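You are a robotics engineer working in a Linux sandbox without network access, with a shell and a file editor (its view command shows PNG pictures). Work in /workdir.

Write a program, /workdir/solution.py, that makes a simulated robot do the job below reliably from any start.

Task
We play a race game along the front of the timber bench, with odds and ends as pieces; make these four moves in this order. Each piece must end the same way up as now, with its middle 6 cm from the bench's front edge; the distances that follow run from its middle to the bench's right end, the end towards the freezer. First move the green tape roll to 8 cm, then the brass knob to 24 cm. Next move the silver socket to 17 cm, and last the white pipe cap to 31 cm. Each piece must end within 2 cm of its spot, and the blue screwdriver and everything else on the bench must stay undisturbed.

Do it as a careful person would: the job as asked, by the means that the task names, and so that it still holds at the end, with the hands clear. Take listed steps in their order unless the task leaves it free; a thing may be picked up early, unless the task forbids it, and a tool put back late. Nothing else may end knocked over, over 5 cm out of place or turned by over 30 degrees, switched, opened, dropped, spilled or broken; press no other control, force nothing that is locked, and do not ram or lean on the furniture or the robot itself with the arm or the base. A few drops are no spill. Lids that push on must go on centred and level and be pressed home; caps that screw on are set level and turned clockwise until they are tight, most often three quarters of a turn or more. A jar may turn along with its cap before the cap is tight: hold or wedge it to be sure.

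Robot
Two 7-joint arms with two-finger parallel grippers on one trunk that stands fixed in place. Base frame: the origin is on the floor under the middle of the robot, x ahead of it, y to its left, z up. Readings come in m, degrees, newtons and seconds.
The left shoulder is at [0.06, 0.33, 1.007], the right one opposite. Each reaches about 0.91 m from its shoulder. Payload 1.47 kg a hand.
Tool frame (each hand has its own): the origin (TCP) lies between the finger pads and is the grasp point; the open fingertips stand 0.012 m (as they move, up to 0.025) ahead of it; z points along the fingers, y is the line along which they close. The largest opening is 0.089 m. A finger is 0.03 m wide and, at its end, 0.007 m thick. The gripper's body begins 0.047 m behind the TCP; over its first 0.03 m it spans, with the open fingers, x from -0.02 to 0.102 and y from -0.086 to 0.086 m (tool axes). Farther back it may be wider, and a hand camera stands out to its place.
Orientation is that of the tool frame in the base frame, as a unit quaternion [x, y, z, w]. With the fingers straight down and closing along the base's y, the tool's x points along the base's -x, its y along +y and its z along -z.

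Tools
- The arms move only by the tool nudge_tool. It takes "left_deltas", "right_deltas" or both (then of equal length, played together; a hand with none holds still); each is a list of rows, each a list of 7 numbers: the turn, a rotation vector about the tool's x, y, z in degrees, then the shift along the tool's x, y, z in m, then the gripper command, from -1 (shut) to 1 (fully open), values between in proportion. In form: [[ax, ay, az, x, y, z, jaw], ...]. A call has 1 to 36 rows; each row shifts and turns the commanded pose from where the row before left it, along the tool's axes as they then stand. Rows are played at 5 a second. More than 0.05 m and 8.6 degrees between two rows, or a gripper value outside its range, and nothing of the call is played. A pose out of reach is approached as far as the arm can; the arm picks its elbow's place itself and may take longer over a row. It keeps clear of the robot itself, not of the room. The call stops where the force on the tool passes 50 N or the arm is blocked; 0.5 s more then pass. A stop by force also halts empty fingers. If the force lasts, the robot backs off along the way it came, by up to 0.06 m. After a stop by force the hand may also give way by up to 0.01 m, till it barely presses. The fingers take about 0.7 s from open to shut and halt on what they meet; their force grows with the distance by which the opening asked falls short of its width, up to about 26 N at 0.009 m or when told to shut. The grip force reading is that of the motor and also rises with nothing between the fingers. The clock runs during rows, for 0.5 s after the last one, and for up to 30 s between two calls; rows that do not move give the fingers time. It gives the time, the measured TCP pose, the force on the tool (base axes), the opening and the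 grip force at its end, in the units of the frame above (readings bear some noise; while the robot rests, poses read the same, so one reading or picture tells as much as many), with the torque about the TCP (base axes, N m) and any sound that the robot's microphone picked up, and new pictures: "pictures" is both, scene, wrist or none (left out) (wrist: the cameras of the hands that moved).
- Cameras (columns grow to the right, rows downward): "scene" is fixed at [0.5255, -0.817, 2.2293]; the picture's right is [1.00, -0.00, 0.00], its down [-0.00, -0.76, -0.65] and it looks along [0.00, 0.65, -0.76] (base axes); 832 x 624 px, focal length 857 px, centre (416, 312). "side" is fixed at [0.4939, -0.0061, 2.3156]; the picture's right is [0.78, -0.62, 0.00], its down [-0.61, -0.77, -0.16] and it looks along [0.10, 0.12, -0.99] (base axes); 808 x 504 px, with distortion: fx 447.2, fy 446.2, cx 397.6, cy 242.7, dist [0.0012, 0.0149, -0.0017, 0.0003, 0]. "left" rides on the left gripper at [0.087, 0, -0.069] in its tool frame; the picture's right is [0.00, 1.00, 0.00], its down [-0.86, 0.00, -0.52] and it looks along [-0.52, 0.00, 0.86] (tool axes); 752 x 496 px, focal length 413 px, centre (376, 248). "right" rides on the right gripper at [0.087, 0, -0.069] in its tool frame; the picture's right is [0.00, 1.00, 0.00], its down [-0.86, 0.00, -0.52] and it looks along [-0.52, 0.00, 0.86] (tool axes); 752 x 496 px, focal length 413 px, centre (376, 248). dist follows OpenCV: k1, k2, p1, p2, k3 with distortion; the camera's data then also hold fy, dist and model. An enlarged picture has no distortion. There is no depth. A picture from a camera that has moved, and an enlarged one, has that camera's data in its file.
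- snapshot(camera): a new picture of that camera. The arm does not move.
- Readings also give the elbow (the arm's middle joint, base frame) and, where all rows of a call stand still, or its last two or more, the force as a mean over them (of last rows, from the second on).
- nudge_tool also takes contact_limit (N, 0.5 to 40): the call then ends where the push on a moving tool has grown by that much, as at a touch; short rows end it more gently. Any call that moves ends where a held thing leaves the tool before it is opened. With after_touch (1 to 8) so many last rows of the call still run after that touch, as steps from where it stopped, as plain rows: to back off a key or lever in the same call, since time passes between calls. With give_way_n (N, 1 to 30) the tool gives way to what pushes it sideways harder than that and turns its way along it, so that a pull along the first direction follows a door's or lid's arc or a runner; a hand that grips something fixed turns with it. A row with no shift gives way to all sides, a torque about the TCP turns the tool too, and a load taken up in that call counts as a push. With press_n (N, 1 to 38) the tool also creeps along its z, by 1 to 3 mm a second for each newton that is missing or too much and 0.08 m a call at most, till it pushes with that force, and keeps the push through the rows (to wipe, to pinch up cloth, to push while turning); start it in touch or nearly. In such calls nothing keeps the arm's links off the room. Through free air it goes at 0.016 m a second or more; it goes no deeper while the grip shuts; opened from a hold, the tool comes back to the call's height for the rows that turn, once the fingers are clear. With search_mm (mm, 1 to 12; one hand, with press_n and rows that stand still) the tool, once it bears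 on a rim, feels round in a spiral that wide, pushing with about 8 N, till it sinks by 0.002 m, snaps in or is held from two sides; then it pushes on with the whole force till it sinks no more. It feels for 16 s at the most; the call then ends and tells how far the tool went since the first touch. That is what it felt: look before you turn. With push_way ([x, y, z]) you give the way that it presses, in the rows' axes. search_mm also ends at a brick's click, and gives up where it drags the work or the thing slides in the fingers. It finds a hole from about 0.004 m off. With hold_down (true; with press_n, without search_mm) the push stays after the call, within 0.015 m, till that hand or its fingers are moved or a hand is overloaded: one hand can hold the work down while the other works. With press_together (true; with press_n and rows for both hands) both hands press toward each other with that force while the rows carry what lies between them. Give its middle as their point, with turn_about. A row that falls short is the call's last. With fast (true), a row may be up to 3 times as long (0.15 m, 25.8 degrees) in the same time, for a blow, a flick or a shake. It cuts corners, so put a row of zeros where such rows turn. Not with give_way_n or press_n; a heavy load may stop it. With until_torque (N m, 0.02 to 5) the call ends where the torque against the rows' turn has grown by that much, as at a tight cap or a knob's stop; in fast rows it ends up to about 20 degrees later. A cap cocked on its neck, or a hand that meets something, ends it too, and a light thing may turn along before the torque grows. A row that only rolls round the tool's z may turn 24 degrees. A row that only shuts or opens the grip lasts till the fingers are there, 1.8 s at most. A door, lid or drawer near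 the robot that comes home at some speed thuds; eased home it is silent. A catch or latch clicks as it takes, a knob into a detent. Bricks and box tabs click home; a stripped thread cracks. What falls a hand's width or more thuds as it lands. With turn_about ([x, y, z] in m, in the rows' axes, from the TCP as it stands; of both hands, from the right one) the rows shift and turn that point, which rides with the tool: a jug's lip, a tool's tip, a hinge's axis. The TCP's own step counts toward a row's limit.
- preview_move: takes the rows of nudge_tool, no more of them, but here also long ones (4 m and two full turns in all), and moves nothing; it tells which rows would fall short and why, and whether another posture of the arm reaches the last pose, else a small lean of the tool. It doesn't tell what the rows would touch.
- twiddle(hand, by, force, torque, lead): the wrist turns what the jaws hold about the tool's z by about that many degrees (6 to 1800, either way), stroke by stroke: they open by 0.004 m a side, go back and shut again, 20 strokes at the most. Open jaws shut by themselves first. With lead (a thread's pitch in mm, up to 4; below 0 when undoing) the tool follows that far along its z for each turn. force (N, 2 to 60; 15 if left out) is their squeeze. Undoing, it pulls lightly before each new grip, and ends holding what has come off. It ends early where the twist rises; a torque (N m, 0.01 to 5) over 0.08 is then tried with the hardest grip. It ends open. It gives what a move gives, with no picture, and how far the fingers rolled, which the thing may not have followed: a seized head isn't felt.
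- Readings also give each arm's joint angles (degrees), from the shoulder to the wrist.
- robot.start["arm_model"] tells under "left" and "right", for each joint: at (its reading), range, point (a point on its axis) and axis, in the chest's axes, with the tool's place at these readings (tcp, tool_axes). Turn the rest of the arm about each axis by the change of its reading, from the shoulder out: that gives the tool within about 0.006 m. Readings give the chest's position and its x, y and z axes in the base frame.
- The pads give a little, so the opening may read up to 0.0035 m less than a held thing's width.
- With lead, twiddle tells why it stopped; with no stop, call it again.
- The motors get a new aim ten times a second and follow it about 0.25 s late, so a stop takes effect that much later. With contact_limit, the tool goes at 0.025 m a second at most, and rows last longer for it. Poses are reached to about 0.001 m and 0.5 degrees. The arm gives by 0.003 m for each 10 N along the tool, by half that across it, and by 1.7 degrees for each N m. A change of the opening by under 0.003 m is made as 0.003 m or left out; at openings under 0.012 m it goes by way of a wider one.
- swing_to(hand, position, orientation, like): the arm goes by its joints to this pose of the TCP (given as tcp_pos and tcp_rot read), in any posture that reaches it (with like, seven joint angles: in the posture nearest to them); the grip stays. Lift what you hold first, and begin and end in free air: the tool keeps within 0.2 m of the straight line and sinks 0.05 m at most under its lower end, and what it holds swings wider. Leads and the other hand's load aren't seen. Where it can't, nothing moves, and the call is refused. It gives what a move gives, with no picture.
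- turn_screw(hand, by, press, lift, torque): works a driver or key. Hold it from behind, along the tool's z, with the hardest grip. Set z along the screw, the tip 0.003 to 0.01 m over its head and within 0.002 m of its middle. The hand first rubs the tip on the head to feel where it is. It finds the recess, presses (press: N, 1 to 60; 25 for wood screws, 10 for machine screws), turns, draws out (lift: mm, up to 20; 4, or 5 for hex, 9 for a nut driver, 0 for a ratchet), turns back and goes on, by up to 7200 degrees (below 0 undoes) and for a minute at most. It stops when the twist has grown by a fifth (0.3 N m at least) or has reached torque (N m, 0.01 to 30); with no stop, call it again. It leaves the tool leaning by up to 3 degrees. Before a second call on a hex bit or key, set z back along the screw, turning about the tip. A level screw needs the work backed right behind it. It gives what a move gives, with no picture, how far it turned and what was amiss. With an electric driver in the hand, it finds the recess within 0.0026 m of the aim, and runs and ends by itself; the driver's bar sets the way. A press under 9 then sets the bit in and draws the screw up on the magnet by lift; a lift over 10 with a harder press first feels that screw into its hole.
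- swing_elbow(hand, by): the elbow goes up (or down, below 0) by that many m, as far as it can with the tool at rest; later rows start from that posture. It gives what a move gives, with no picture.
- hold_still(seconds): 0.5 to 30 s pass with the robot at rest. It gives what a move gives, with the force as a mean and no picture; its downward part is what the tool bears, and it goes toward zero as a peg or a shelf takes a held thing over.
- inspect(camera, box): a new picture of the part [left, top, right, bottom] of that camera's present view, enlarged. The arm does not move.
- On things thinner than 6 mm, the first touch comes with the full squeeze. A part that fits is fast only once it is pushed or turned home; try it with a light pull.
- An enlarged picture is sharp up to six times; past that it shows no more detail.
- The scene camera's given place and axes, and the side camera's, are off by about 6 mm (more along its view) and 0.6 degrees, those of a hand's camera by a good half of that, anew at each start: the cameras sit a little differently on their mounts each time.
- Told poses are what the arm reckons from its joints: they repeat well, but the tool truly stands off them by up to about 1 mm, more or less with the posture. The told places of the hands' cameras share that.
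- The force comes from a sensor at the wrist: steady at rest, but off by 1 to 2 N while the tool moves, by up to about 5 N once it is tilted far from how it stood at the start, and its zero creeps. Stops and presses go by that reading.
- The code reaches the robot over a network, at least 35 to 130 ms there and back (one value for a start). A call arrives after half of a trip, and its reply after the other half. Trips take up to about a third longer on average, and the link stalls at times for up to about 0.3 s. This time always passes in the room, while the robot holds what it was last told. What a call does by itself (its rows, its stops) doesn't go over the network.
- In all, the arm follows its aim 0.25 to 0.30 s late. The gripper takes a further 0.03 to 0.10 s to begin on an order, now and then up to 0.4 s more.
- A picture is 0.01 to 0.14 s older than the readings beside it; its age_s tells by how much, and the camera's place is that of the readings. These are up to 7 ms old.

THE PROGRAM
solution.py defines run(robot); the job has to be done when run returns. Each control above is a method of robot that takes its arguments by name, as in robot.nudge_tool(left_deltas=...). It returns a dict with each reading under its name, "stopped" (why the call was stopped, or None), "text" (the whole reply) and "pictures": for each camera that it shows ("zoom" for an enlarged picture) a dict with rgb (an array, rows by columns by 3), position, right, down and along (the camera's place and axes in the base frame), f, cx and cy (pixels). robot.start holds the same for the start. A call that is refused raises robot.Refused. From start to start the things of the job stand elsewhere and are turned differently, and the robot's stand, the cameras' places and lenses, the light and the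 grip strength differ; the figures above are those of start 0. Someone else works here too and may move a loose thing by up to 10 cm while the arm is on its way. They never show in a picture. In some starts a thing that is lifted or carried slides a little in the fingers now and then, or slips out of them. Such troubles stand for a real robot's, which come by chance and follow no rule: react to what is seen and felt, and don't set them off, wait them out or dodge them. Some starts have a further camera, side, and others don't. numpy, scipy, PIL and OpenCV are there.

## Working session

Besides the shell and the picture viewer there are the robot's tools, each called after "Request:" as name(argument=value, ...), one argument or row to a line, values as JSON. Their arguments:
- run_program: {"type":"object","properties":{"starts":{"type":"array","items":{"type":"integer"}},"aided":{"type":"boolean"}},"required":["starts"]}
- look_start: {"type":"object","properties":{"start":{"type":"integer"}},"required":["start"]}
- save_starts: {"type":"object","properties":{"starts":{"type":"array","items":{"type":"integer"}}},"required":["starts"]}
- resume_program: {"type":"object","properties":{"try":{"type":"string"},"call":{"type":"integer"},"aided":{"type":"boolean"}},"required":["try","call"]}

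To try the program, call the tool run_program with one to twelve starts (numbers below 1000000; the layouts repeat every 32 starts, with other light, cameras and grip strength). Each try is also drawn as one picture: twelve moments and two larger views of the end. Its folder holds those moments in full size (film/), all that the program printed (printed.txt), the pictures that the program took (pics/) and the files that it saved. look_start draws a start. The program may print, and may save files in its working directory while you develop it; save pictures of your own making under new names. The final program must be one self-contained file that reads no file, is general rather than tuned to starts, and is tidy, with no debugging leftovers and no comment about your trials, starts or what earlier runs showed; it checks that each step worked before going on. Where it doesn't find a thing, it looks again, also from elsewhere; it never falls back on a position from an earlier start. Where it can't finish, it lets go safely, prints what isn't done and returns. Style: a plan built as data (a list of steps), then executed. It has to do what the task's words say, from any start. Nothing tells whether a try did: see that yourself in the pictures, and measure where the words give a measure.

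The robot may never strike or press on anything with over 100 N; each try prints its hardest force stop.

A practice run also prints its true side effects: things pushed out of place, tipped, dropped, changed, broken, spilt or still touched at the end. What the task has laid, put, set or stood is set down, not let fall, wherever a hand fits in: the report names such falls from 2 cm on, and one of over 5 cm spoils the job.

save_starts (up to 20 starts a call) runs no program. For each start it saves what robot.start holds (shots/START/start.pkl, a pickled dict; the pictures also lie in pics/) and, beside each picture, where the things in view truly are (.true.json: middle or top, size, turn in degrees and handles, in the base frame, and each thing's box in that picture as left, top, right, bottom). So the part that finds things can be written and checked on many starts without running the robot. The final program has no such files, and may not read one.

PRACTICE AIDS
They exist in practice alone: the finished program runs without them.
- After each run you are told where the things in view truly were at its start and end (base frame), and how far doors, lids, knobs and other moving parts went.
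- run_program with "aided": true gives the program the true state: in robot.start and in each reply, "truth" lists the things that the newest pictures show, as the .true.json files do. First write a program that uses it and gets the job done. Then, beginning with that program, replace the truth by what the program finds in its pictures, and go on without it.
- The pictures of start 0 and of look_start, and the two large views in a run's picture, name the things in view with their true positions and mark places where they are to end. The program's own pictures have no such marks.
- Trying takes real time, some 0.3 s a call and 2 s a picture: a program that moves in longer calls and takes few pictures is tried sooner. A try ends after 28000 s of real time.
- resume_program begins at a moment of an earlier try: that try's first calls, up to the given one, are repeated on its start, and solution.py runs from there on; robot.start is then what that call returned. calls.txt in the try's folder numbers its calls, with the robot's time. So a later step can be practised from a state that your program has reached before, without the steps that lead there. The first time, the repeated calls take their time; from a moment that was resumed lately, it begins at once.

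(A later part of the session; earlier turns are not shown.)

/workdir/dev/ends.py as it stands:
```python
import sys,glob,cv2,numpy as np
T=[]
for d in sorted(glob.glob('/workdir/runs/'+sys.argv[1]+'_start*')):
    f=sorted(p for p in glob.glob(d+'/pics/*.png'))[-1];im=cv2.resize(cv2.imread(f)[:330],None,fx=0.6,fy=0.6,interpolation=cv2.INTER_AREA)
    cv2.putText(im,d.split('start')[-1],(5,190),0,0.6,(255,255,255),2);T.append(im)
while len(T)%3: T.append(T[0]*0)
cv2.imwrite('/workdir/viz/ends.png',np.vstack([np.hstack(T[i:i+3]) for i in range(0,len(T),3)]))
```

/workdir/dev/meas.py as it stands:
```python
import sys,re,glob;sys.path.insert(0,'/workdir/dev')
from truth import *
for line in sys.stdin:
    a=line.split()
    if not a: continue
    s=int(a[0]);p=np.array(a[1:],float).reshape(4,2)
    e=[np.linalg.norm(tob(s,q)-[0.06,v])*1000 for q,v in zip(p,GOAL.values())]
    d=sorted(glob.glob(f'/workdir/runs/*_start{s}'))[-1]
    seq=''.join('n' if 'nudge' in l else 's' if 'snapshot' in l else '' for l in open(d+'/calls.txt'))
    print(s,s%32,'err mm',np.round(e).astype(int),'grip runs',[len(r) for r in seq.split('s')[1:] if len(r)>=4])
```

Request:
run_program(
  starts=[3020,3021,3022,3023,3024,3025,3026,3027,3028,3029],
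)

```text
start 3020: the program ran to its end; ended at 127 s after 61 calls; force stops 0; side effects: none; picture: runs/030_start3020/film.png
truly, at the start (base frame, m): tape roll middle [0.494, 0.378, 1.08], turned 148.0 degrees; cabinet knob middle [0.567, 0.323, 1.083], turned 153.0 degrees; socket middle [0.243, 0.617, 1.085], turned 33.0 degrees; pipe cap middle [0.375, 0.472, 1.081], turned -170.0 degrees; screwdriver middle [0.303, 0.629, 1.085], turned -45.0 degrees
truly, at the end (base frame, m): tape roll middle [0.635, 0.269, 1.08], turned 148.0 degrees; cabinet knob middle [0.522, 0.382, 1.083], turned 131.0 degrees; socket middle [0.573, 0.334, 1.085], turned 18.0 degrees; pipe cap middle [0.472, 0.431, 1.081], turned -169.0 degrees; screwdriver middle [0.303, 0.629, 1.085], turned -45.0 degrees; black chest second drawer middle [0.485, 0.641, 1.22], slid to 0.0 (shut 0.0, open 0.213); black chest third drawer middle [0.486, 0.642, 1.305], slid to 0.0 (shut 0.0, open 0.213); black chest bottom drawer middle [0.484, 0.64, 1.126], slid to 0.0 (shut 0.0, open 0.213); black chest fourth drawer middle [0.489, 0.645, 1.377], slid to 0.0 (shut 0.0, open 0.213); black chest top drawer middle [0.489, 0.645, 1.436], slid to 0.0 (shut 0.0, open 0.213)
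truly, parts that move: black chest second drawer slides from 0 (shut) to 213 (open) mm: 0 at the start, 0 to 0 on the way, 0 at the end; black chest third drawer slides from 0 (shut) to 213 (open) mm: 0 at the start, 0 to 0 on the way, 0 at the end; black chest bottom drawer slides from 0 (shut) to 213 (open) mm: 0 at the start, 0 to 0 on the way, 0 at the end; black chest fourth drawer slides from 0 (shut) to 213 (open) mm: 0 at the start, 0 to 0 on the way, 0 at the end; black chest top drawer slides from 0 (shut) to 213 (open) mm: 0 at the start, 0 to 0 on the way, 0 at the end
All four pieces stand on their spots.

start 3021: the program ran to its end; ended at 185 s after 76 calls; force stops 0; side effects: none; picture: runs/030_start3021/film.png
truly, at the start (base frame, m): tape roll middle [0.674, 0.002, 1.079], turned -167.0 degrees; cabinet knob middle [0.713, 0.084, 1.083], turned -162.0 degrees; socket middle [0.648, 0.083, 1.085], turned -77.0 degrees; pipe cap middle [0.71, 0.228, 1.081], turned -90.0 degrees; screwdriver middle [0.652, 0.235, 1.085], turned 83.0 degrees
truly, at the end (base frame, m): tape roll middle [0.691, -0.259, 1.08], turned 169.0 degrees; cabinet knob middle [0.691, -0.1, 1.083], turned 176.0 degrees; socket middle [0.69, -0.169, 1.085], turned -82.0 degrees; pipe cap middle [0.69, -0.028, 1.081], turned -101.0 degrees; screwdriver middle [0.652, 0.235, 1.085], turned 83.0 degrees
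truly, parts that move: black chest second drawer slides from 0 (shut) to 213 (open) mm: 0 at the start, 0 to 0 on the way, 0 at the end; black chest third drawer slides from 0 (shut) to 213 (open) mm: 0 at the start, 0 to 0 on the way, 0 at the end; black chest bottom drawer slides from 0 (shut) to 213 (open) mm: 0 at the start, 0 to 0 on the way, 0 at the end; black chest fourth drawer slides from 0 (shut) to 213 (open) mm: 0 at the start, 0 to 0 on the way, 0 at the end; black chest top drawer slides from 0 (shut) to 213 (open) mm: 0 at the start, 0 to 0 on the way, 0 at the end
All four pieces stand on their spots.

start 3022: the program ran to its end; ended at 140 s after 65 calls; force stops 0; side effects: none; picture: runs/030_start3022/film.png
truly, at the start (base frame, m): tape roll middle [0.587, -0.161, 1.08], turned -122.0 degrees; cabinet knob middle [0.558, -0.05, 1.083], turned -90.0 degrees; socket middle [0.618, 0.159, 1.085], turned 72.0 degrees; pipe cap middle [0.606, 0.216, 1.081], turned 28.0 degrees; screwdriver middle [0.548, 0.18, 1.085], turned -90.0 degrees; black chest second drawer middle [0.746, 0.06, 1.22], slid to 0.0 (shut 0.0, open 0.213)
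truly, at the end (base frame, m): tape roll middle [0.591, -0.309, 1.08], turned -132.0 degrees; cabinet knob middle [0.591, -0.148, 1.083], turned -90.0 degrees; socket middle [0.591, -0.219, 1.085], turned 37.0 degrees; pipe cap middle [0.591, -0.08, 1.081], turned 12.0 degrees; screwdriver middle [0.548, 0.18, 1.085], turned -90.0 degrees; screwdriver middle [0.56, 0.5, 1.085], turned -90.0 degrees; hardware pack middle [0.67, 0.5, 1.125], turned -76.0 degrees
truly, parts that move: black chest second drawer slides from 0 (shut) to 213 (open) mm: 0 at the start, 0 to 0 on the way, 0 at the end; black chest third drawer slides from 0 (shut) to 213 (open) mm: 0 at the start, 0 to 0 on the way, 0 at the end; black chest bottom drawer slides from 0 (shut) to 213 (open) mm: 0 at the start, 0 to 0 on the way, 0 at the end; black chest fourth drawer slides from 0 (shut) to 213 (open) mm: 0 at the start, 0 to 0 on the way, 0 at the end; black chest top drawer slides from 0 (shut) to 213 (open) mm: 0 at the start, 0 to 0 on the way, 0 at the end
All four pieces stand on their spots.

start 3023: the program ran to its end; ended at 142 s after 64 calls; force stops 0; side effects: none; picture: runs/030_start3023/film.png
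truly, at the start (base frame, m): tape roll middle [0.673, -0.112, 1.079], turned 131.0 degrees; cabinet knob middle [0.725, 0.0, 1.083], turned -43.0 degrees; socket middle [0.732, 0.075, 1.085], turned 69.0 degrees; pipe cap middle [0.732, 0.161, 1.081], turned -32.0 degrees; screwdriver middle [0.68, 0.28, 1.085], turned -90.0 degrees
truly, at the end (base frame, m): tape roll middle [0.689, -0.259, 1.08], turned 124.0 degrees; cabinet knob middle [0.69, -0.1, 1.083], turned -57.0 degrees; socket middle [0.692, -0.169, 1.085], turned 49.0 degrees; pipe cap middle [0.693, -0.03, 1.081], turned -35.0 degrees; screwdriver middle [0.68, 0.28, 1.085], turned -90.0 degrees
truly, parts that move: black chest second drawer slides from 0 (shut) to 213 (open) mm: 0 at the start, 0 to 0 on the way, 0 at the end; black chest third drawer slides from 0 (shut) to 213 (open) mm: 0 at the start, 0 to 0 on the way, 0 at the end; black chest bottom drawer slides from 0 (shut) to 213 (open) mm: 0 at the start, 0 to 0 on the way, 0 at the end; black chest fourth drawer slides from 0 (shut) to 213 (open) mm: 0 at the start, 0 to 0 on the way, 0 at the end; black chest top drawer slides from 0 (shut) to 213 (open) mm: 0 at the start, 0 to 0 on the way, 0 at the end
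All four pieces stand on their spots.

start 3024: the program ran to its end; ended at 150 s after 68 calls; force stops 0; side effects: none; picture: runs/030_start3024/film.png
truly, at the start (base frame, m): tape roll middle [0.615, -0.055, 1.08], turned 155.0 degrees; cabinet knob middle [0.548, 0.056, 1.083], turned 4.0 degrees; socket middle [0.571, 0.143, 1.085], turned 96.0 degrees; pipe cap middle [0.643, 0.347, 1.081], turned 174.0 degrees; screwdriver middle [0.561, 0.297, 1.085], turned 85.0 degrees; black chest second drawer middle [0.746, 0.11, 1.22], slid to 0.0 (shut 0.0, open 0.213); black chest third drawer middle [0.748, 0.11, 1.305], slid to 0.0 (shut 0.0, open 0.213)
truly, at the end (base frame, m): tape roll middle [0.589, -0.261, 1.08], turned 146.0 degrees; cabinet knob middle [0.59, -0.1, 1.083], turned 4.0 degrees; socket middle [0.589, -0.17, 1.085], turned 80.0 degrees; pipe cap middle [0.593, -0.032, 1.081], turned 169.0 degrees; screwdriver middle [0.561, 0.297, 1.085], turned 85.0 degrees; screwdriver middle [0.56, 0.55, 1.085], turned -90.0 degrees; hardware pack middle [0.67, 0.55, 1.125], turned -76.0 degrees
truly, parts that move: black chest second drawer slides from 0 (shut) to 213 (open) mm: 0 at the start, 0 to 0 on the way, 0 at the end; black chest third drawer slides from 0 (shut) to 213 (open) mm: 0 at the start, 0 to 0 on the way, 0 at the end; black chest bottom drawer slides from 0 (shut) to 213 (open) mm: 0 at the start, 0 to 0 on the way, 0 at the end; black chest fourth drawer slides from 0 (shut) to 213 (open) mm: 0 at the start, 0 to 0 on the way, 0 at the end; black chest top drawer slides from 0 (shut) to 213 (open) mm: 0 at the start, 0 to 0 on the way, 0 at the end
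All four pieces stand on their spots.

start 3025: the program ran to its end; ended at 147 s after 65 calls; force stops 0; side effects: none; picture: runs/030_start3025/film.png
truly, at the start (base frame, m): tape roll middle [0.695, -0.169, 1.079], turned 75.0 degrees; cabinet knob middle [0.675, 0.006, 1.083], turned -13.0 degrees; socket middle [0.734, -0.001, 1.085], turned 101.0 degrees; pipe cap middle [0.732, 0.263, 1.081], turned -151.0 degrees; screwdriver middle [0.67, 0.271, 1.085], turned -95.0 degrees
truly, at the end (base frame, m): tape roll middle [0.691, -0.311, 1.08], turned 65.0 degrees; cabinet knob middle [0.689, -0.15, 1.083], turned -18.0 degrees; socket middle [0.691, -0.22, 1.085], turned 97.0 degrees; pipe cap middle [0.691, -0.081, 1.081], turned 180.0 degrees; screwdriver middle [0.67, 0.271, 1.085], turned -95.0 degrees; screwdriver middle [0.66, 0.5, 1.085], turned -90.0 degrees
truly, parts that move: black chest second drawer slides from 0 (shut) to 213 (open) mm: 0 at the start, 0 to 0 on the way, 0 at the end; black chest third drawer slides from 0 (shut) to 213 (open) mm: 0 at the start, 0 to 0 on the way, 0 at the end; black chest bottom drawer slides from 0 (shut) to 213 (open) mm: 0 at the start, 0 to 0 on the way, 0 at the end; black chest fourth drawer slides from 0 (shut) to 213 (open) mm: 0 at the start, 0 to 0 on the way, 0 at the end; black chest top drawer slides from 0 (shut) to 213 (open) mm: 0 at the start, 0 to 0 on the way, 0 at the end
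All four pieces stand on their spots.

start 3026: the program ran to its end; ended at 147 s after 65 calls; force stops 0; side effects: none; picture: runs/030_start3026/film.png
truly, at the start (base frame, m): tape roll middle [0.679, -0.141, 1.08], turned 34.0 degrees; cabinet knob middle [0.647, -0.038, 1.083], turned -124.0 degrees; socket middle [0.663, 0.084, 1.085], turned -79.0 degrees; pipe cap middle [0.693, 0.222, 1.081], turned -150.0 degrees; screwdriver middle [0.63, 0.237, 1.085], turned -90.0 degrees
truly, at the end (base frame, m): tape roll middle [0.64, -0.31, 1.08], turned 19.0 degrees; cabinet knob middle [0.64, -0.151, 1.083], turned -124.0 degrees; socket middle [0.639, -0.22, 1.085], turned -94.0 degrees; pipe cap middle [0.643, -0.08, 1.081], turned -150.0 degrees; screwdriver middle [0.63, 0.237, 1.085], turned -90.0 degrees; screwdriver middle [0.61, 0.5, 1.085], turned -90.0 degrees
truly, parts that move: black chest second drawer slides from 0 (shut) to 213 (open) mm: 0 at the start, 0 to 0 on the way, 0 at the end; black chest third drawer slides from 0 (shut) to 213 (open) mm: 0 at the start, 0 to 0 on the way, 0 at the end; black chest bottom drawer slides from 0 (shut) to 213 (open) mm: 0 at the start, 0 to 0 on the way, 0 at the end; black chest fourth drawer slides from 0 (shut) to 213 (open) mm: 0 at the start, 0 to 0 on the way, 0 at the end; black chest top drawer slides from 0 (shut) to 213 (open) mm: 0 at the start, 0 to 0 on the way, 0 at the end
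All four pieces stand on their spots.

start 3027: the program ran to its end; ended at 133 s after 62 calls; force stops 0; side effects: none; picture: runs/030_start3027/film.png
truly, at the start (base frame, m): tape roll middle [0.57, -0.174, 1.08], turned -56.0 degrees; cabinet knob middle [0.566, 0.006, 1.083], turned -144.0 degrees; socket middle [0.635, 0.019, 1.085], turned 28.0 degrees; pipe cap middle [0.628, 0.076, 1.081], turned -15.0 degrees; screwdriver middle [0.585, 0.247, 1.085], turned -127.0 degrees; black chest third drawer middle [0.748, 0.01, 1.305], slid to 0.0 (shut 0.0, open 0.213)
truly, at the end (base frame, m): tape roll middle [0.592, -0.361, 1.08], turned -71.0 degrees; cabinet knob middle [0.591, -0.201, 1.083], turned -144.0 degrees; socket middle [0.594, -0.271, 1.085], turned 5.0 degrees; pipe cap middle [0.593, -0.131, 1.081], turned -23.0 degrees; screwdriver middle [0.585, 0.247, 1.085], turned -127.0 degrees; screwdriver middle [0.56, 0.45, 1.085], turned -90.0 degrees; hardware pack middle [0.67, 0.45, 1.125], turned -76.0 degrees; shop rag middle [0.594, 0.65, 1.071], its own corners [[0.541, 0.749, 1.071], [0.549, 0.55, 1.071], [0.554, 0.548, 1.073], [0.542, 0.746, 1.074]], 52% lying open
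truly, parts that move: black chest third drawer slides from 0 (shut) to 213 (open) mm: 0 at the start, 0 to 0 on the way, 0 at the end; black chest second drawer slides from 0 (shut) to 213 (open) mm: 0 at the start, 0 to 0 on the way, 0 at the end; black chest bottom drawer slides from 0 (shut) to 213 (open) mm: 0 at the start, 0 to 0 on the way, 0 at the end; black chest fourth drawer slides from 0 (shut) to 213 (open) mm: 0 at the start, 0 to 0 on the way, 0 at the end; black chest top drawer slides from 0 (shut) to 213 (open) mm: 0 at the start, 0 to 0 on the way, 0 at the end
All four pieces stand on their spots.

start 3028: the program ran to its end; ended at 125 s after 62 calls; force stops 0; side effects: none; picture: runs/030_start3028/film.png
truly, at the start (base frame, m): tape roll middle [0.617, -0.135, 1.08], turned -4.0 degrees; cabinet knob middle [0.581, -0.013, 1.083], turned -11.0 degrees; socket middle [0.65, -0.04, 1.085], turned 76.0 degrees; pipe cap middle [0.564, 0.045, 1.081], turned -80.0 degrees; screwdriver middle [0.584, 0.199, 1.085], turned 107.0 degrees; black chest second drawer middle [0.746, 0.06, 1.22], slid to 0.0 (shut 0.0, open 0.213); black chest third drawer middle [0.748, 0.06, 1.305], slid to 0.0 (shut 0.0, open 0.213)
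truly, at the end (base frame, m): tape roll middle [0.59, -0.309, 1.08], turned -15.0 degrees; cabinet knob middle [0.59, -0.149, 1.083], turned -1.0 degrees; socket middle [0.59, -0.218, 1.085], turned 71.0 degrees; pipe cap middle [0.59, -0.079, 1.081], turned -80.0 degrees; screwdriver middle [0.584, 0.199, 1.085], turned 107.0 degrees; screwdriver middle [0.56, 0.5, 1.085], turned -90.0 degrees; hardware pack middle [0.67, 0.5, 1.125], turned -76.0 degrees
truly, parts that move: black chest second drawer slides from 0 (shut) to 213 (open) mm: 0 at the start, 0 to 0 on the way, 0 at the end; black chest third drawer slides from 0 (shut) to 213 (open) mm: 0 at the start, 0 to 0 on the way, 0 at the end; black chest bottom drawer slides from 0 (shut) to 213 (open) mm: 0 at the start, 0 to 0 on the way, 0 at the end; black chest fourth drawer slides from 0 (shut) to 213 (open) mm: 0 at the start, 0 to 0 on the way, 0 at the end; black chest top drawer slides from 0 (shut) to 213 (open) mm: 0 at the start, 0 to 0 on the way, 0 at the end
All four pieces stand on their spots.

start 3029: the program ran to its end; ended at 146 s after 65 calls; force stops 0; side effects: none; picture: runs/030_start3029/film.png
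truly, at the start (base frame, m): tape roll middle [0.625, -0.226, 1.08], turned 92.0 degrees; cabinet knob middle [0.618, -0.043, 1.083], turned 146.0 degrees; socket middle [0.609, 0.226, 1.085], turned 105.0 degrees; pipe cap middle [0.691, -0.048, 1.081], turned 116.0 degrees; screwdriver middle [0.665, 0.18, 1.085], turned -90.0 degrees
truly, at the end (base frame, m): tape roll middle [0.64, -0.311, 1.08], turned 87.0 degrees; cabinet knob middle [0.641, -0.151, 1.083], turned 147.0 degrees; socket middle [0.645, -0.222, 1.085], turned 71.0 degrees; pipe cap middle [0.642, -0.081, 1.081], turned 113.0 degrees; screwdriver middle [0.665, 0.18, 1.085], turned -90.0 degrees; screwdriver middle [0.61, 0.5, 1.085], turned -90.0 degrees
truly, parts that move: black chest second drawer slides from 0 (shut) to 213 (open) mm: 0 at the start, 0 to 0 on the way, 0 at the end; black chest third drawer slides from 0 (shut) to 213 (open) mm: 0 at the start, 0 to 0 on the way, 0 at the end; black chest bottom drawer slides from 0 (shut) to 213 (open) mm: 0 at the start, 0 to 0 on the way, 0 at the end; black chest fourth drawer slides from 0 (shut) to 213 (open) mm: 0 at the start, 0 to 0 on the way, 0 at the end; black chest top drawer slides from 0 (shut) to 213 (open) mm: 0 at the start, 0 to 0 on the way, 0 at the end
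All four pieces stand on their spots.
```

```bash
cd /workdir; cmp solution.py dev/final_v2.py && echo same; python dev/meas.py <<'EOF'
3020 .635 .269 .522 .382 .573 .334 .472 .431
3021 .691 -.259 .691 -.1 .69 -.169 .69 -.028
3022 .591 -.309 .591 -.148 .591 -.219 .591 -.08
3023 .689 -.259 .69 -.1 .692 -.169 .693 -.03
3024 .589 -.261 .59 -.1 .589 -.17 .593 -.032
3025 .691 -.311 .689 -.15 .691 -.22 .691 -.081
3026 .64 -.31 .64 -.151 .639 -.22 .643 -.08
3027 .592 -.361 .591 -.201 .594 -.271 .593 -.131
3028 .59 -.309 .59 -.149 .59 -.218 .59 -.079
3029 .64 -.311 .641 -.151 .645 -.222 .642 -.081
EOF
python dev/ends.py 030
python - <<'EOF'
import cv2,numpy as np
d='/workdir/runs/029_start3010/'
a=[cv2.imread(d+'pics/'+n+'.png') for n in('037_right','046_right')]
cv2.imwrite('/workdir/viz/k3010.png',np.hstack(a))
EOF
```

```text
same
3020 12 err mm [1 1 2 2] grip runs [7, 7, 8, 7]
3021 13 err mm [1 1 1 2] grip runs [7, 7, 7, 7]
3022 14 err mm [1 2 1 1] grip runs [7, 7, 8, 7]
3023 15 err mm [1 0 2 3] grip runs [7, 7, 7, 7]
3024 16 err mm [1 0 1 4] grip runs [7, 7, 8, 8]
3025 17 err mm [1 1 1 1] grip runs [7, 7, 7, 8]
3026 18 err mm [0 1 1 3] grip runs [7, 7, 8, 7]
3027 19 err mm [2 1 4 3] grip runs [7, 7, 7, 7]
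3028 20 err mm [1 1 2 1] grip runs [7, 7, 7, 7]
3029 21 err mm [1 1 5 2] grip runs [7, 7, 8, 8]
```

View /workdir/viz/ends.png

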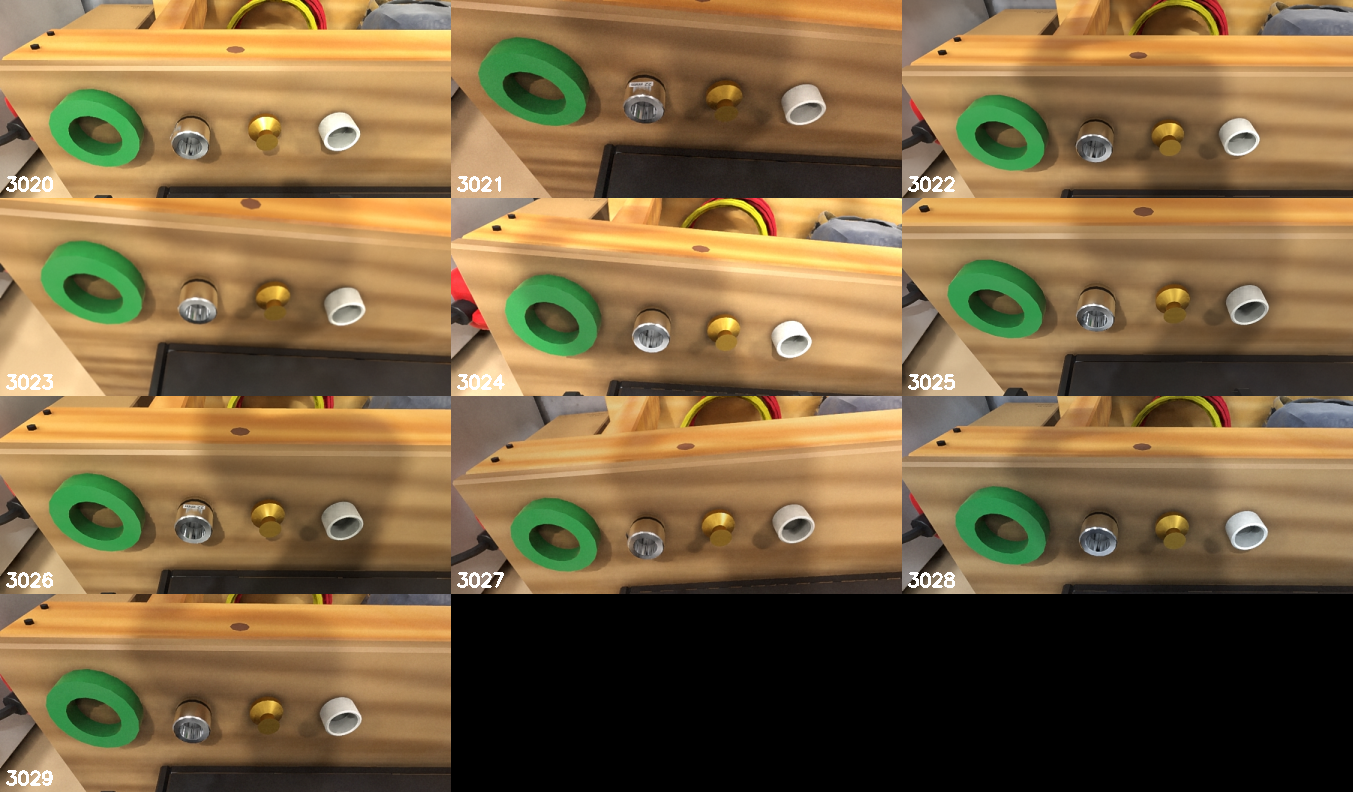

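View /workdir/viz/k3010.png

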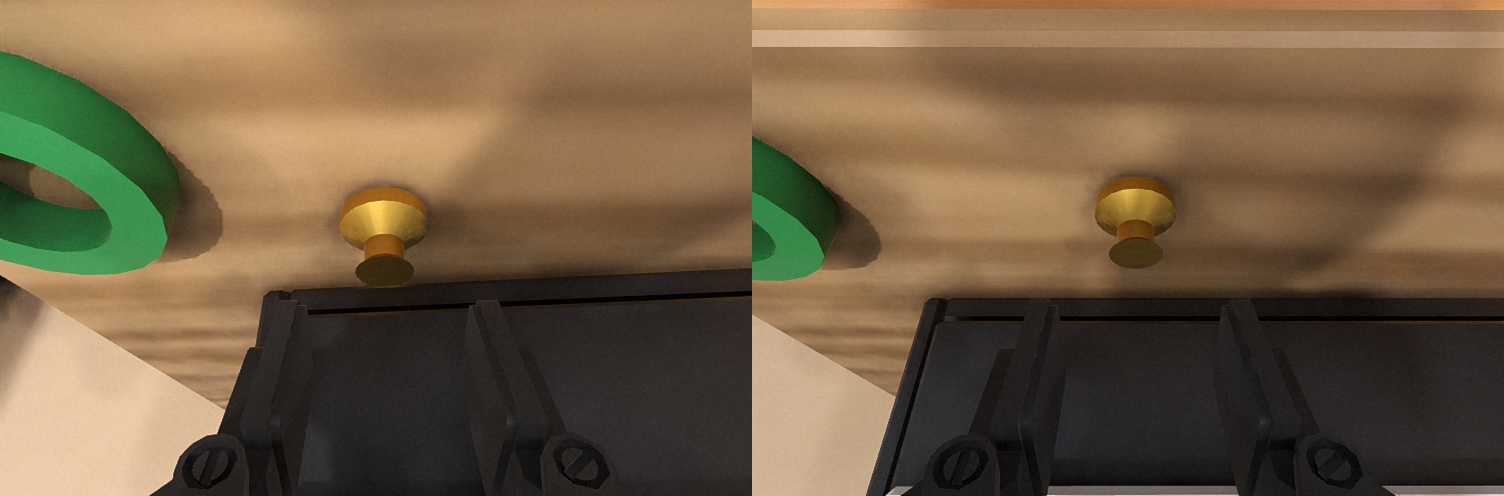

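```bash
cd /workdir; cat > solution.py <<'EOF'
def run(robot):
    s = robot.start
    for k in ("clock", "stopped", "right_tcp_pos", "right_finger_gap", "right_gripper_force", "right_ft_force"):
        print(k, s.get(k))
    print(s.get("text", "")[:400])
    r = robot.snapshot(camera="right")
    print([t for t in r.get("truth", []) if "knob" in t["name"]])
EOF
```

```text
(no output)
```

Request:
resume_program(
  try="029_start3010",
  call=33,
  aided=true,
)

```text
start 3010: the program ran to its end; ended at 73 s after 1 calls; force stops 0; side effects: cabinet knob is still touched; picture: runs/031_start3010/film.png
truly, at the start (base frame, m): tape roll middle [0.693, -0.095, 1.08], turned -95.0 degrees; cabinet knob middle [0.725, -0.206, 1.083], turned 105.0 degrees; socket middle [0.65, 0.096, 1.085], turned 30.0 degrees; pipe cap middle [0.738, 0.244, 1.081], turned -180.0 degrees; screwdriver middle [0.665, 0.244, 1.085], turned 81.0 degrees
truly, at the end (base frame, m): tape roll middle [0.691, -0.312, 1.08], turned -101.0 degrees; cabinet knob middle [0.697, -0.151, 1.084], turned 88.0 degrees; socket middle [0.65, 0.096, 1.085], turned 30.0 degrees; pipe cap middle [0.738, 0.244, 1.081], turned -180.0 degrees; screwdriver middle [0.665, 0.244, 1.085], turned 81.0 degrees; black chest bottom drawer middle [0.845, 0.06, 1.126], slid to 0.0 (shut 0.0, open 0.213); black chest second drawer middle [0.846, 0.06, 1.22], slid to 0.0 (shut 0.0, open 0.213); black chest third drawer middle [0.848, 0.06, 1.305], slid to 0.0 (shut 0.0, open 0.213); black chest fourth drawer middle [0.851, 0.06, 1.377], slid to 0.0 (shut 0.0, open 0.213); black chest top drawer middle [0.852, 0.06, 1.436], slid to 0.0 (shut 0.0, open 0.213); screwdriver middle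 [0.66, 0.5, 1.085], turned -90.0 degrees
truly, parts that move: black chest second drawer slides from 0 (shut) to 213 (open) mm: 0 at the start, 0 to 0 on the way, 0 at the end; black chest third drawer slides from 0 (shut) to 213 (open) mm: 0 at the start, 0 to 0 on the way, 0 at the end; black chest bottom drawer slides from 0 (shut) to 213 (open) mm: 0 at the start, 0 to 0 on the way, 0 at the end; black chest fourth drawer slides from 0 (shut) to 213 (open) mm: 0 at the start, 0 to 0 on the way, 0 at the end; black chest top drawer slides from 0 (shut) to 213 (open) mm: 0 at the start, 0 to 0 on the way, 0 at the end
clock 72.6
stopped None
right_tcp_pos [0.6938, -0.1508, 1.1115]
right_finger_gap 0.0263
right_gripper_force 17.1
right_ft_force [0.7, 0.8, 3.3]
clock: 72.6
left_tcp_pos: [0.3002, 0.3589, 1.2498]
left_tcp_rot: [-0.34, 0.936, 0.031, 0.083]
left_ft_force: [0.3, -0.4, -0.1]
left_torque: [0.06, 0.03, 0.01]
left_finger_gap: 0.0889
left_gripper_force: 0.1
left_joint angles: [18.4, -40.0, -7.4, 103.8, -13.6, 109.3, -132.9]
left_elbow: [-0.079, 0.383, 1.2651]
right_tcp_pos: [0.6938, -0.1508, 1.1115]
right_tcp_rot: [-0.002, 0.976, -0.001, 0.217]
ri
[{'name': 'cabinet knob', 'centre': [0.697, -0.151, 1.084], 'size': [0.032, 0.032, 0.027], 'yaw': 88.0, 'tilt': 0, 'foot_top_z': [1.07, 1.097]}]
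```

```bash
cd /workdir; cp dev/final_v2.py solution.py; ls -d runs/031*; ls runs/031*/pics | tail
```

```text
runs/031_start3010
045_right.json
045_right.png
```

```bash
cd /workdir; cmp solution.py dev/final_v2.py && echo "final file in place"
```

```text
final file in place
```

Request:
run_program(
  starts=[3030,3031,3032,3033,3034,3035,3036,3037,3038,3039],
)

```text
start 3030: the program ran to its end; ended at 160 s after 69 calls; force stops 0; side effects: none; picture: runs/032_start3030/film.png
truly, at the start (base frame, m): tape roll middle [0.668, -0.091, 1.08], turned 124.0 degrees; cabinet knob middle [0.662, 0.008, 1.083], turned -83.0 degrees; socket middle [0.628, 0.127, 1.085], turned 97.0 degrees; pipe cap middle [0.688, 0.24, 1.081], turned 84.0 degrees; screwdriver middle [0.63, 0.292, 1.085], turned -90.0 degrees
truly, at the end (base frame, m): tape roll middle [0.641, -0.261, 1.08], turned 111.0 degrees; cabinet knob middle [0.641, -0.102, 1.083], turned -81.0 degrees; socket middle [0.639, -0.172, 1.085], turned 82.0 degrees; pipe cap middle [0.647, -0.031, 1.081], turned 70.0 degrees; screwdriver middle [0.63, 0.292, 1.085], turned -90.0 degrees; screwdriver middle [0.61, 0.55, 1.085], turned -90.0 degrees
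truly, parts that move: black chest second drawer slides from 0 (shut) to 213 (open) mm: 0 at the start, 0 to 0 on the way, 0 at the end; black chest third drawer slides from 0 (shut) to 213 (open) mm: 0 at the start, 0 to 0 on the way, 0 at the end; black chest bottom drawer slides from 0 (shut) to 213 (open) mm: 0 at the start, 0 to 0 on the way, 0 at the end; black chest fourth drawer slides from 0 (shut) to 213 (open) mm: 0 at the start, 0 to 0 on the way, 0 at the end; black chest top drawer slides from 0 (shut) to 213 (open) mm: 0 at the start, 0 to 0 on the way, 0 at the end
All four pieces stand on their spots.

start 3031: the program ran to its end; ended at 146 s after 67 calls; force stops 0; side effects: none; picture: runs/032_start3031/film.png
truly, at the start (base frame, m): tape roll middle [0.627, -0.09, 1.08], turned -24.0 degrees; cabinet knob middle [0.64, 0.01, 1.083], turned 68.0 degrees; socket middle [0.615, 0.106, 1.085], turned -21.0 degrees; pipe cap middle [0.579, 0.019, 1.081], turned -20.0 degrees; screwdriver middle [0.58, 0.261, 1.085], turned -90.0 degrees; black chest second drawer middle [0.746, 0.06, 1.22], slid to 0.0 (shut 0.0, open 0.213); black chest third drawer middle [0.748, 0.06, 1.305], slid to 0.0 (shut 0.0, open 0.213)
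truly, at the end (base frame, m): tape roll middle [0.589, -0.31, 1.08], turned -40.0 degrees; cabinet knob middle [0.593, -0.15, 1.083], turned 70.0 degrees; socket middle [0.589, -0.22, 1.085], turned -42.0 degrees; pipe cap middle [0.59, -0.081, 1.081], turned -21.0 degrees; screwdriver middle [0.58, 0.261, 1.085], turned -90.0 degrees; screwdriver middle [0.56, 0.5, 1.085], turned -90.0 degrees; hardware pack middle [0.67, 0.5, 1.125], turned -76.0 degrees
truly, parts that move: black chest second drawer slides from 0 (shut) to 213 (open) mm: 0 at the start, 0 to 0 on the way, 0 at the end; black chest third drawer slides from 0 (shut) to 213 (open) mm: 0 at the start, 0 to 0 on the way, 0 at the end; black chest bottom drawer slides from 0 (shut) to 213 (open) mm: 0 at the start, 0 to 0 on the way, 0 at the end; black chest fourth drawer slides from 0 (shut) to 213 (open) mm: 0 at the start, 0 to 0 on the way, 0 at the end; black chest top drawer slides from 0 (shut) to 213 (open) mm: 0 at the start, 0 to 0 on the way, 0 at the end
All four pieces stand on their spots.

start 3032: the program ran to its end; ended at 146 s after 65 calls; force stops 0; side effects: none; picture: runs/032_start3032/film.png
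truly, at the start (base frame, m): tape roll middle [0.63, -0.073, 1.079], turned -166.0 degrees; cabinet knob middle [0.669, 0.033, 1.083], turned -17.0 degrees; socket middle [0.649, 0.142, 1.085], turned -85.0 degrees; pipe cap middle [0.698, 0.263, 1.081], turned -106.0 degrees; screwdriver middle [0.63, 0.323, 1.085], turned -90.0 degrees; black chest second drawer middle [0.796, 0.11, 1.22], slid to 0.0 (shut 0.0, open 0.213); black chest third drawer middle [0.798, 0.11, 1.305], slid to 0.0 (shut 0.0, open 0.213)
truly, at the end (base frame, m): tape roll middle [0.64, -0.26, 1.08], turned -177.0 degrees; cabinet knob middle [0.639, -0.099, 1.083], turned -36.0 degrees; socket middle [0.639, -0.168, 1.085], turned -104.0 degrees; pipe cap middle [0.643, -0.031, 1.081], turned -110.0 degrees; screwdriver middle [0.63, 0.323, 1.085], turned -90.0 degrees; screwdriver middle [0.61, 0.55, 1.085], turned -90.0 degrees
truly, parts that move: black chest second drawer slides from 0 (shut) to 213 (open) mm: 0 at the start, 0 to 0 on the way, 0 at the end; black chest third drawer slides from 0 (shut) to 213 (open) mm: 0 at the start, 0 to 0 on the way, 0 at the end; black chest bottom drawer slides from 0 (shut) to 213 (open) mm: 0 at the start, 0 to 0 on the way, 0 at the end; black chest fourth drawer slides from 0 (shut) to 213 (open) mm: 0 at the start, 0 to 0 on the way, 0 at the end; black chest top drawer slides from 0 (shut) to 213 (open) mm: 0 at the start, 0 to 0 on the way, 0 at the end
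All four pieces stand on their spots.

start 3033: the program ran to its end; ended at 139 s after 66 calls; force stops 0; side effects: none; picture: runs/032_start3033/film.png
truly, at the start (base frame, m): tape roll middle [0.618, -0.121, 1.08], turned 139.0 degrees; cabinet knob middle [0.56, 0.045, 1.083], turned -156.0 degrees; socket middle [0.646, 0.036, 1.085], turned 110.0 degrees; pipe cap middle [0.58, 0.137, 1.081], turned 157.0 degrees; screwdriver middle [0.572, 0.317, 1.085], turned -86.0 degrees; black chest second drawer middle [0.746, 0.11, 1.22], slid to 0.0 (shut 0.0, open 0.213); black chest third drawer middle [0.748, 0.11, 1.305], slid to 0.0 (shut 0.0, open 0.213)
truly, at the end (base frame, m): tape roll middle [0.59, -0.258, 1.08], turned 133.0 degrees; cabinet knob middle [0.591, -0.098, 1.083], turned -157.0 degrees; socket middle [0.592, -0.168, 1.085], turned 110.0 degrees; pipe cap middle [0.59, -0.027, 1.081], turned 158.0 degrees; screwdriver middle [0.572, 0.317, 1.085], turned -86.0 degrees; screwdriver middle [0.56, 0.55, 1.085], turned -90.0 degrees; hardware pack middle [0.67, 0.55, 1.125], turned -76.0 degrees
truly, parts that move: black chest second drawer slides from 0 (shut) to 213 (open) mm: 0 at the start, 0 to 0 on the way, 0 at the end; black chest third drawer slides from 0 (shut) to 213 (open) mm: 0 at the start, 0 to 0 on the way, 0 at the end; black chest bottom drawer slides from 0 (shut) to 213 (open) mm: 0 at the start, 0 to 0 on the way, 0 at the end; black chest fourth drawer slides from 0 (shut) to 213 (open) mm: 0 at the start, 0 to 0 on the way, 0 at the end; black chest top drawer slides from 0 (shut) to 213 (open) mm: 0 at the start, 0 to 0 on the way, 0 at the end
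All four pieces stand on their spots.

start 3034: the program ran to its end; ended at 149 s after 67 calls; force stops 0; side effects: none; picture: runs/032_start3034/film.png
truly, at the start (base frame, m): tape roll middle [0.504, 0.422, 1.08], turned 138.0 degrees; cabinet knob middle [0.401, 0.47, 1.083], turned -172.0 degrees; socket middle [0.309, 0.535, 1.085], turned 54.0 degrees; pipe cap middle [0.426, 0.552, 1.081], turned -88.0 degrees; screwdriver middle [0.218, 0.633, 1.085], turned 128.0 degrees; hardware pack middle [0.12, 0.898, 1.125], turned -31.0 degrees; screwdriver middle [0.042, 0.82, 1.085], turned -45.0 degrees; black chest second drawer middle [0.485, 0.641, 1.22], slid to 0.0 (shut 0.0, open 0.213); black chest third drawer middle [0.486, 0.642, 1.305], slid to 0.0 (shut 0.0, open 0.213); black chest bottom drawer middle [0.484, 0.64, 1.126], slid to 0.0 (shut 0.0, open 0.213); black chest fourth drawer middle [0.489, 0.645, 1.377], slid to 0.0 (shut 0.0, open 0.213); black chest top drawer middle [0.489, 0.645, 1.436], slid to 0.0 (shut 0.0, open 0.213); work glove middle [0.443, 0.825, 1.496], turned -45.0 degrees; work glove middle [0.443, 0.827, 1.523], turned -42.0 degrees
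truly, at the end (base frame, m): tape roll middle [0.636, 0.272, 1.08], turned 138.0 degrees; cabinet knob middle [0.524, 0.383, 1.083], turned -173.0 degrees; socket middle [0.573, 0.334, 1.085], turned -6.0 degrees; pipe cap middle [0.474, 0.433, 1.081], turned -88.0 degrees; screwdriver middle [0.218, 0.633, 1.085], turned 128.0 degrees; black chest second drawer middle [0.485, 0.641, 1.22], slid to 0.0 (shut 0.0, open 0.213); black chest third drawer middle [0.486, 0.642, 1.305], slid to 0.0 (shut 0.0, open 0.213); black chest bottom drawer middle [0.484, 0.64, 1.126], slid to 0.0 (shut 0.0, open 0.213); black chest fourth drawer middle [0.489, 0.645, 1.377], slid to 0.0 (shut 0.0, open 0.213); black chest top drawer middle [0.489, 0.645, 1.436], slid to 0.0 (shut 0.0, open 0.213)
truly, parts that move: black chest second drawer slides from 0 (shut) to 213 (open) mm: 0 at the start, 0 to 0 on the way, 0 at the end; black chest third drawer slides from 0 (shut) to 213 (open) mm: 0 at the start, 0 to 0 on the way, 0 at the end; black chest bottom drawer slides from 0 (shut) to 213 (open) mm: 0 at the start, 0 to 0 on the way, 0 at the end; black chest fourth drawer slides from 0 (shut) to 213 (open) mm: 0 at the start, 0 to 0 on the way, 0 at the end; black chest top drawer slides from 0 (shut) to 213 (open) mm: 0 at the start, 0 to 0 on the way, 0 at the end
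All four pieces stand on their spots.

start 3035: the program ran to its end; ended at 152 s after 66 calls; force stops 0; side effects: none; picture: runs/032_start3035/film.png
truly, at the start (base frame, m): tape roll middle [0.71, -0.234, 1.08], turned 53.0 degrees; cabinet knob middle [0.65, -0.093, 1.083], turned 137.0 degrees; socket middle [0.734, -0.026, 1.085], turned -95.0 degrees; pipe cap middle [0.647, 0.176, 1.081], turned 0.0 degrees; screwdriver middle [0.737, 0.185, 1.085], turned -82.0 degrees
truly, at the end (base frame, m): tape roll middle [0.69, -0.313, 1.08], turned 49.0 degrees; cabinet knob middle [0.691, -0.152, 1.083], turned 136.0 degrees; socket middle [0.69, -0.222, 1.085], turned -105.0 degrees; pipe cap middle [0.689, -0.083, 1.081], turned -23.0 degrees; screwdriver middle [0.737, 0.185, 1.085], turned -82.0 degrees; screwdriver middle [0.66, 0.5, 1.085], turned -90.0 degrees
truly, parts that move: black chest second drawer slides from 0 (shut) to 213 (open) mm: 0 at the start, 0 to 0 on the way, 0 at the end; black chest third drawer slides from 0 (shut) to 213 (open) mm: 0 at the start, 0 to 0 on the way, 0 at the end; black chest bottom drawer slides from 0 (shut) to 213 (open) mm: 0 at the start, 0 to 0 on the way, 0 at the end; black chest fourth drawer slides from 0 (shut) to 213 (open) mm: 0 at the start, 0 to 0 on the way, 0 at the end; black chest top drawer slides from 0 (shut) to 213 (open) mm: 0 at the start, 0 to 0 on the way, 0 at the end
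All four pieces stand on their spots.

start 3036: the program ran to its end; ended at 137 s after 65 calls; force stops 0; side effects: none; picture: runs/032_start3036/film.png
truly, at the start (base frame, m): tape roll middle [0.637, -0.135, 1.08], turned -178.0 degrees; cabinet knob middle [0.64, -0.023, 1.083], turned -14.0 degrees; socket middle [0.692, 0.065, 1.085], turned 136.0 degrees; pipe cap middle [0.618, 0.054, 1.081], turned -10.0 degrees; screwdriver middle [0.691, 0.347, 1.085], turned -97.0 degrees
truly, at the end (base frame, m): tape roll middle [0.639, -0.261, 1.08], turned 173.0 degrees; cabinet knob middle [0.639, -0.103, 1.083], turned -15.0 degrees; socket middle [0.636, -0.172, 1.085], turned 136.0 degrees; pipe cap middle [0.642, -0.033, 1.081], turned -10.0 degrees; screwdriver middle [0.691, 0.347, 1.085], turned -97.0 degrees; screwdriver middle [0.61, 0.55, 1.085], turned -90.0 degrees
truly, parts that move: black chest second drawer slides from 0 (shut) to 213 (open) mm: 0 at the start, 0 to 0 on the way, 0 at the end; black chest bottom drawer slides from 0 (shut) to 213 (open) mm: 0 at the start, 0 to 0 on the way, 0 at the end; black chest third drawer slides from 0 (shut) to 213 (open) mm: 0 at the start, 0 to 0 on the way, 0 at the end; black chest fourth drawer slides from 0 (shut) to 213 (open) mm: 0 at the start, 0 to 0 on the way, 0 at the end; black chest top drawer slides from 0 (shut) to 213 (open) mm: 0 at the start, 0 to 0 on the way, 0 at the end
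All four pieces stand on their spots.

start 3037: the program ran to its end; ended at 140 s after 64 calls; force stops 0; side effects: none; picture: runs/032_start3037/film.png
truly, at the start (base frame, m): tape roll middle [0.628, -0.172, 1.079], turned -47.0 degrees; cabinet knob middle [0.602, 0.03, 1.083], turned 170.0 degrees; socket middle [0.687, 0.047, 1.085], turned 34.0 degrees; pipe cap middle [0.599, 0.133, 1.081], turned 83.0 degrees; screwdriver middle [0.63, 0.277, 1.085], turned -90.0 degrees
truly, at the end (base frame, m): tape roll middle [0.64, -0.31, 1.08], turned -57.0 degrees; cabinet knob middle [0.64, -0.15, 1.083], turned 169.0 degrees; socket middle [0.641, -0.22, 1.085], turned 29.0 degrees; pipe cap middle [0.64, -0.08, 1.081], turned 67.0 degrees; screwdriver middle [0.63, 0.277, 1.085], turned -90.0 degrees; screwdriver middle [0.61, 0.5, 1.085], turned -90.0 degrees
truly, parts that move: black chest second drawer slides from 0 (shut) to 213 (open) mm: 0 at the start, 0 to 0 on the way, 0 at the end; black chest third drawer slides from 0 (shut) to 213 (open) mm: 0 at the start, 0 to 0 on the way, 0 at the end; black chest bottom drawer slides from 0 (shut) to 213 (open) mm: 0 at the start, 0 to 0 on the way, 0 at the end; black chest fourth drawer slides from 0 (shut) to 213 (open) mm: 0 at the start, 0 to 0 on the way, 0 at the end; black chest top drawer slides from 0 (shut) to 213 (open) mm: 0 at the start, 0 to 0 on the way, 0 at the end
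All four pieces stand on their spots.

start 3038: the program ran to its end; ended at 146 s after 66 calls; force stops 0; side effects: none; picture: runs/032_start3038/film.png
truly, at the start (base frame, m): tape roll middle [0.689, -0.081, 1.08], turned 0.0 degrees; cabinet knob middle [0.614, 0.018, 1.083], turned -19.0 degrees; socket middle [0.614, -0.091, 1.085], turned 69.0 degrees; pipe cap middle [0.657, 0.079, 1.081], turned 83.0 degrees; screwdriver middle [0.644, 0.269, 1.085], turned -126.0 degrees
truly, at the end (base frame, m): tape roll middle [0.638, -0.311, 1.08], turned -9.0 degrees; cabinet knob middle [0.639, -0.152, 1.083], turned -46.0 degrees; socket middle [0.637, -0.221, 1.085], turned 69.0 degrees; pipe cap middle [0.64, -0.08, 1.081], turned 67.0 degrees; screwdriver middle [0.644, 0.269, 1.085], turned -126.0 degrees; screwdriver middle [0.61, 0.5, 1.085], turned -90.0 degrees
truly, parts that move: black chest second drawer slides from 0 (shut) to 213 (open) mm: 0 at the start, 0 to 0 on the way, 0 at the end; black chest third drawer slides from 0 (shut) to 213 (open) mm: 0 at the start, 0 to 0 on the way, 0 at the end; black chest bottom drawer slides from 0 (shut) to 213 (open) mm: 0 at the start, 0 to 0 on the way, 0 at the end; black chest fourth drawer slides from 0 (shut) to 213 (open) mm: 0 at the start, 0 to 0 on the way, 0 at the end; black chest top drawer slides from 0 (shut) to 213 (open) mm: 0 at the start, 0 to 0 on the way, 0 at the end
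All four pieces stand on their spots.

start 3039: the program ran to its end; ended at 137 s after 63 calls; force stops 0; side effects: none; picture: runs/032_start3039/film.png
truly, at the start (base frame, m): tape roll middle [0.401, -0.59, 1.08], turned -164.0 degrees; cabinet knob middle [0.484, -0.47, 1.083], turned -112.0 degrees; socket middle [0.546, -0.39, 1.085], turned 179.0 degrees; pipe cap middle [0.793, -0.254, 1.081], turned 167.0 degrees; screwdriver middle [0.664, -0.297, 1.085], turned -135.0 degrees; black chest second drawer middle [0.676, -0.52, 1.22], slid to 0.0 (shut 0.0, open 0.213); black chest third drawer middle [0.677, -0.521, 1.305], slid to 0.0 (shut 0.0, open 0.213); black chest bottom drawer middle [0.676, -0.52, 1.126], slid to 0.0 (shut 0.0, open 0.213); black chest fourth drawer middle [0.68, -0.524, 1.377], slid to 0.0 (shut 0.0, open 0.213)
truly, at the end (base frame, m): tape roll middle [0.303, -0.672, 1.08], turned 179.0 degrees; cabinet knob middle [0.416, -0.559, 1.083], turned -118.0 degrees; socket middle [0.367, -0.609, 1.085], turned 169.0 degrees; pipe cap middle [0.465, -0.51, 1.081], turned 162.0 degrees; screwdriver middle [0.664, -0.297, 1.085], turned -135.0 degrees; black chest second drawer middle [0.676, -0.52, 1.22], slid to 0.0 (shut 0.0, open 0.213); black chest third drawer middle [0.677, -0.521, 1.305], slid to 0.0 (shut 0.0, open 0.213); black chest bottom drawer middle [0.676, -0.52, 1.126], slid to 0.0 (shut 0.0, open 0.213); black chest fourth drawer middle [0.68, -0.524, 1.377], slid to 0.0 (shut 0.0, open 0.213)
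truly, parts that move: black chest second drawer slides from 0 (shut) to 213 (open) mm: 0 at the start, 0 to 0 on the way, 0 at the end; black chest third drawer slides from 0 (shut) to 213 (open) mm: 0 at the start, 0 to 0 on the way, 0 at the end; black chest bottom drawer slides from 0 (shut) to 213 (open) mm: 0 at the start, 0 to 0 on the way, 0 at the end; black chest fourth drawer slides from 0 (shut) to 213 (open) mm: 0 at the start, 0 to 0 on the way, 0 at the end; black chest top drawer slides from 0 (shut) to 213 (open) mm: 0 at the start, 0 to 0 on the way, 0 at the end
All four pieces stand on their spots.
```

```bash
cd /workdir; python dev/meas.py <<'EOF'
3030 .641 -.261 .641 -.102 .639 -.172 .647 -.031
3031 .589 -.31 .593 -.15 .589 -.22 .59 -.081
3032 .64 -.26 .639 -.099 .639 -.168 .643 -.031
3033 .59 -.258 .591 -.098 .592 -.168 .59 -.027
3034 .636 .272 .524 .383 .573 .334 .474 .433
3035 .69 -.313 .691 -.152 .69 -.222 .689 -.083
3036 .639 -.261 .639 -.103 .636 -.172 .642 -.033
3037 .64 -.31 .64 -.15 .641 -.22 .64 -.08
3038 .638 -.311 .639 -.152 .637 -.221 .64 -.08
3039 .303 -.672 .416 -.559 .367 -.609 .465 -.51
EOF
python dev/ends.py 032; cmp solution.py runs/032_start3039/solution.py && echo "solution.py is the tested file"; grep -n -i -E "truth|[^_]open\(|pickle|json|debug|imwrite|sleep" solution.py; grep -n "^import\|^from\|print(" solution.py
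```

```text
3030 22 err mm [1 2 2 7] grip runs [7, 7, 8, 7]
3031 23 err mm [1 3 1 1] grip runs [7, 7, 8, 7]
3032 24 err mm [0 1 2 3] grip runs [7, 7, 8, 7]
3033 25 err mm [2 2 3 3] grip runs [7, 7, 7, 7]
3034 26 err mm [3 1 2 2] grip runs [7, 7, 8, 7]
3035 27 err mm [3 2 2 3] grip runs [7, 7, 7, 7]
3036 28 err mm [1 3 4 4] grip runs [7, 7, 7, 7]
3037 29 err mm [0 0 1 0] grip runs [7, 7, 7, 7]
3038 30 err mm [2 2 3 0] grip runs [7, 7, 7, 7]
3039 31 err mm [1 1 1 2] grip runs [7, 7, 7, 8]
solution.py is the tested file
7:import itertools
8:from dataclasses import dataclass, replace
9:from functools import partial
11:import cv2
12:import numpy as np
13:from scipy import ndimage
14:from scipy.optimize import minimize
15:from scipy.spatial.transform import Rotation
963:            print(f"Could not {words}: {reason}")
964:            print("Not done: " + "; ".join(words for words, _, _ in PLAN[number:]))
967:        print("All four pieces stand on their spots.")
971:        print(f"Could not take the hands clear: {reason}")
```

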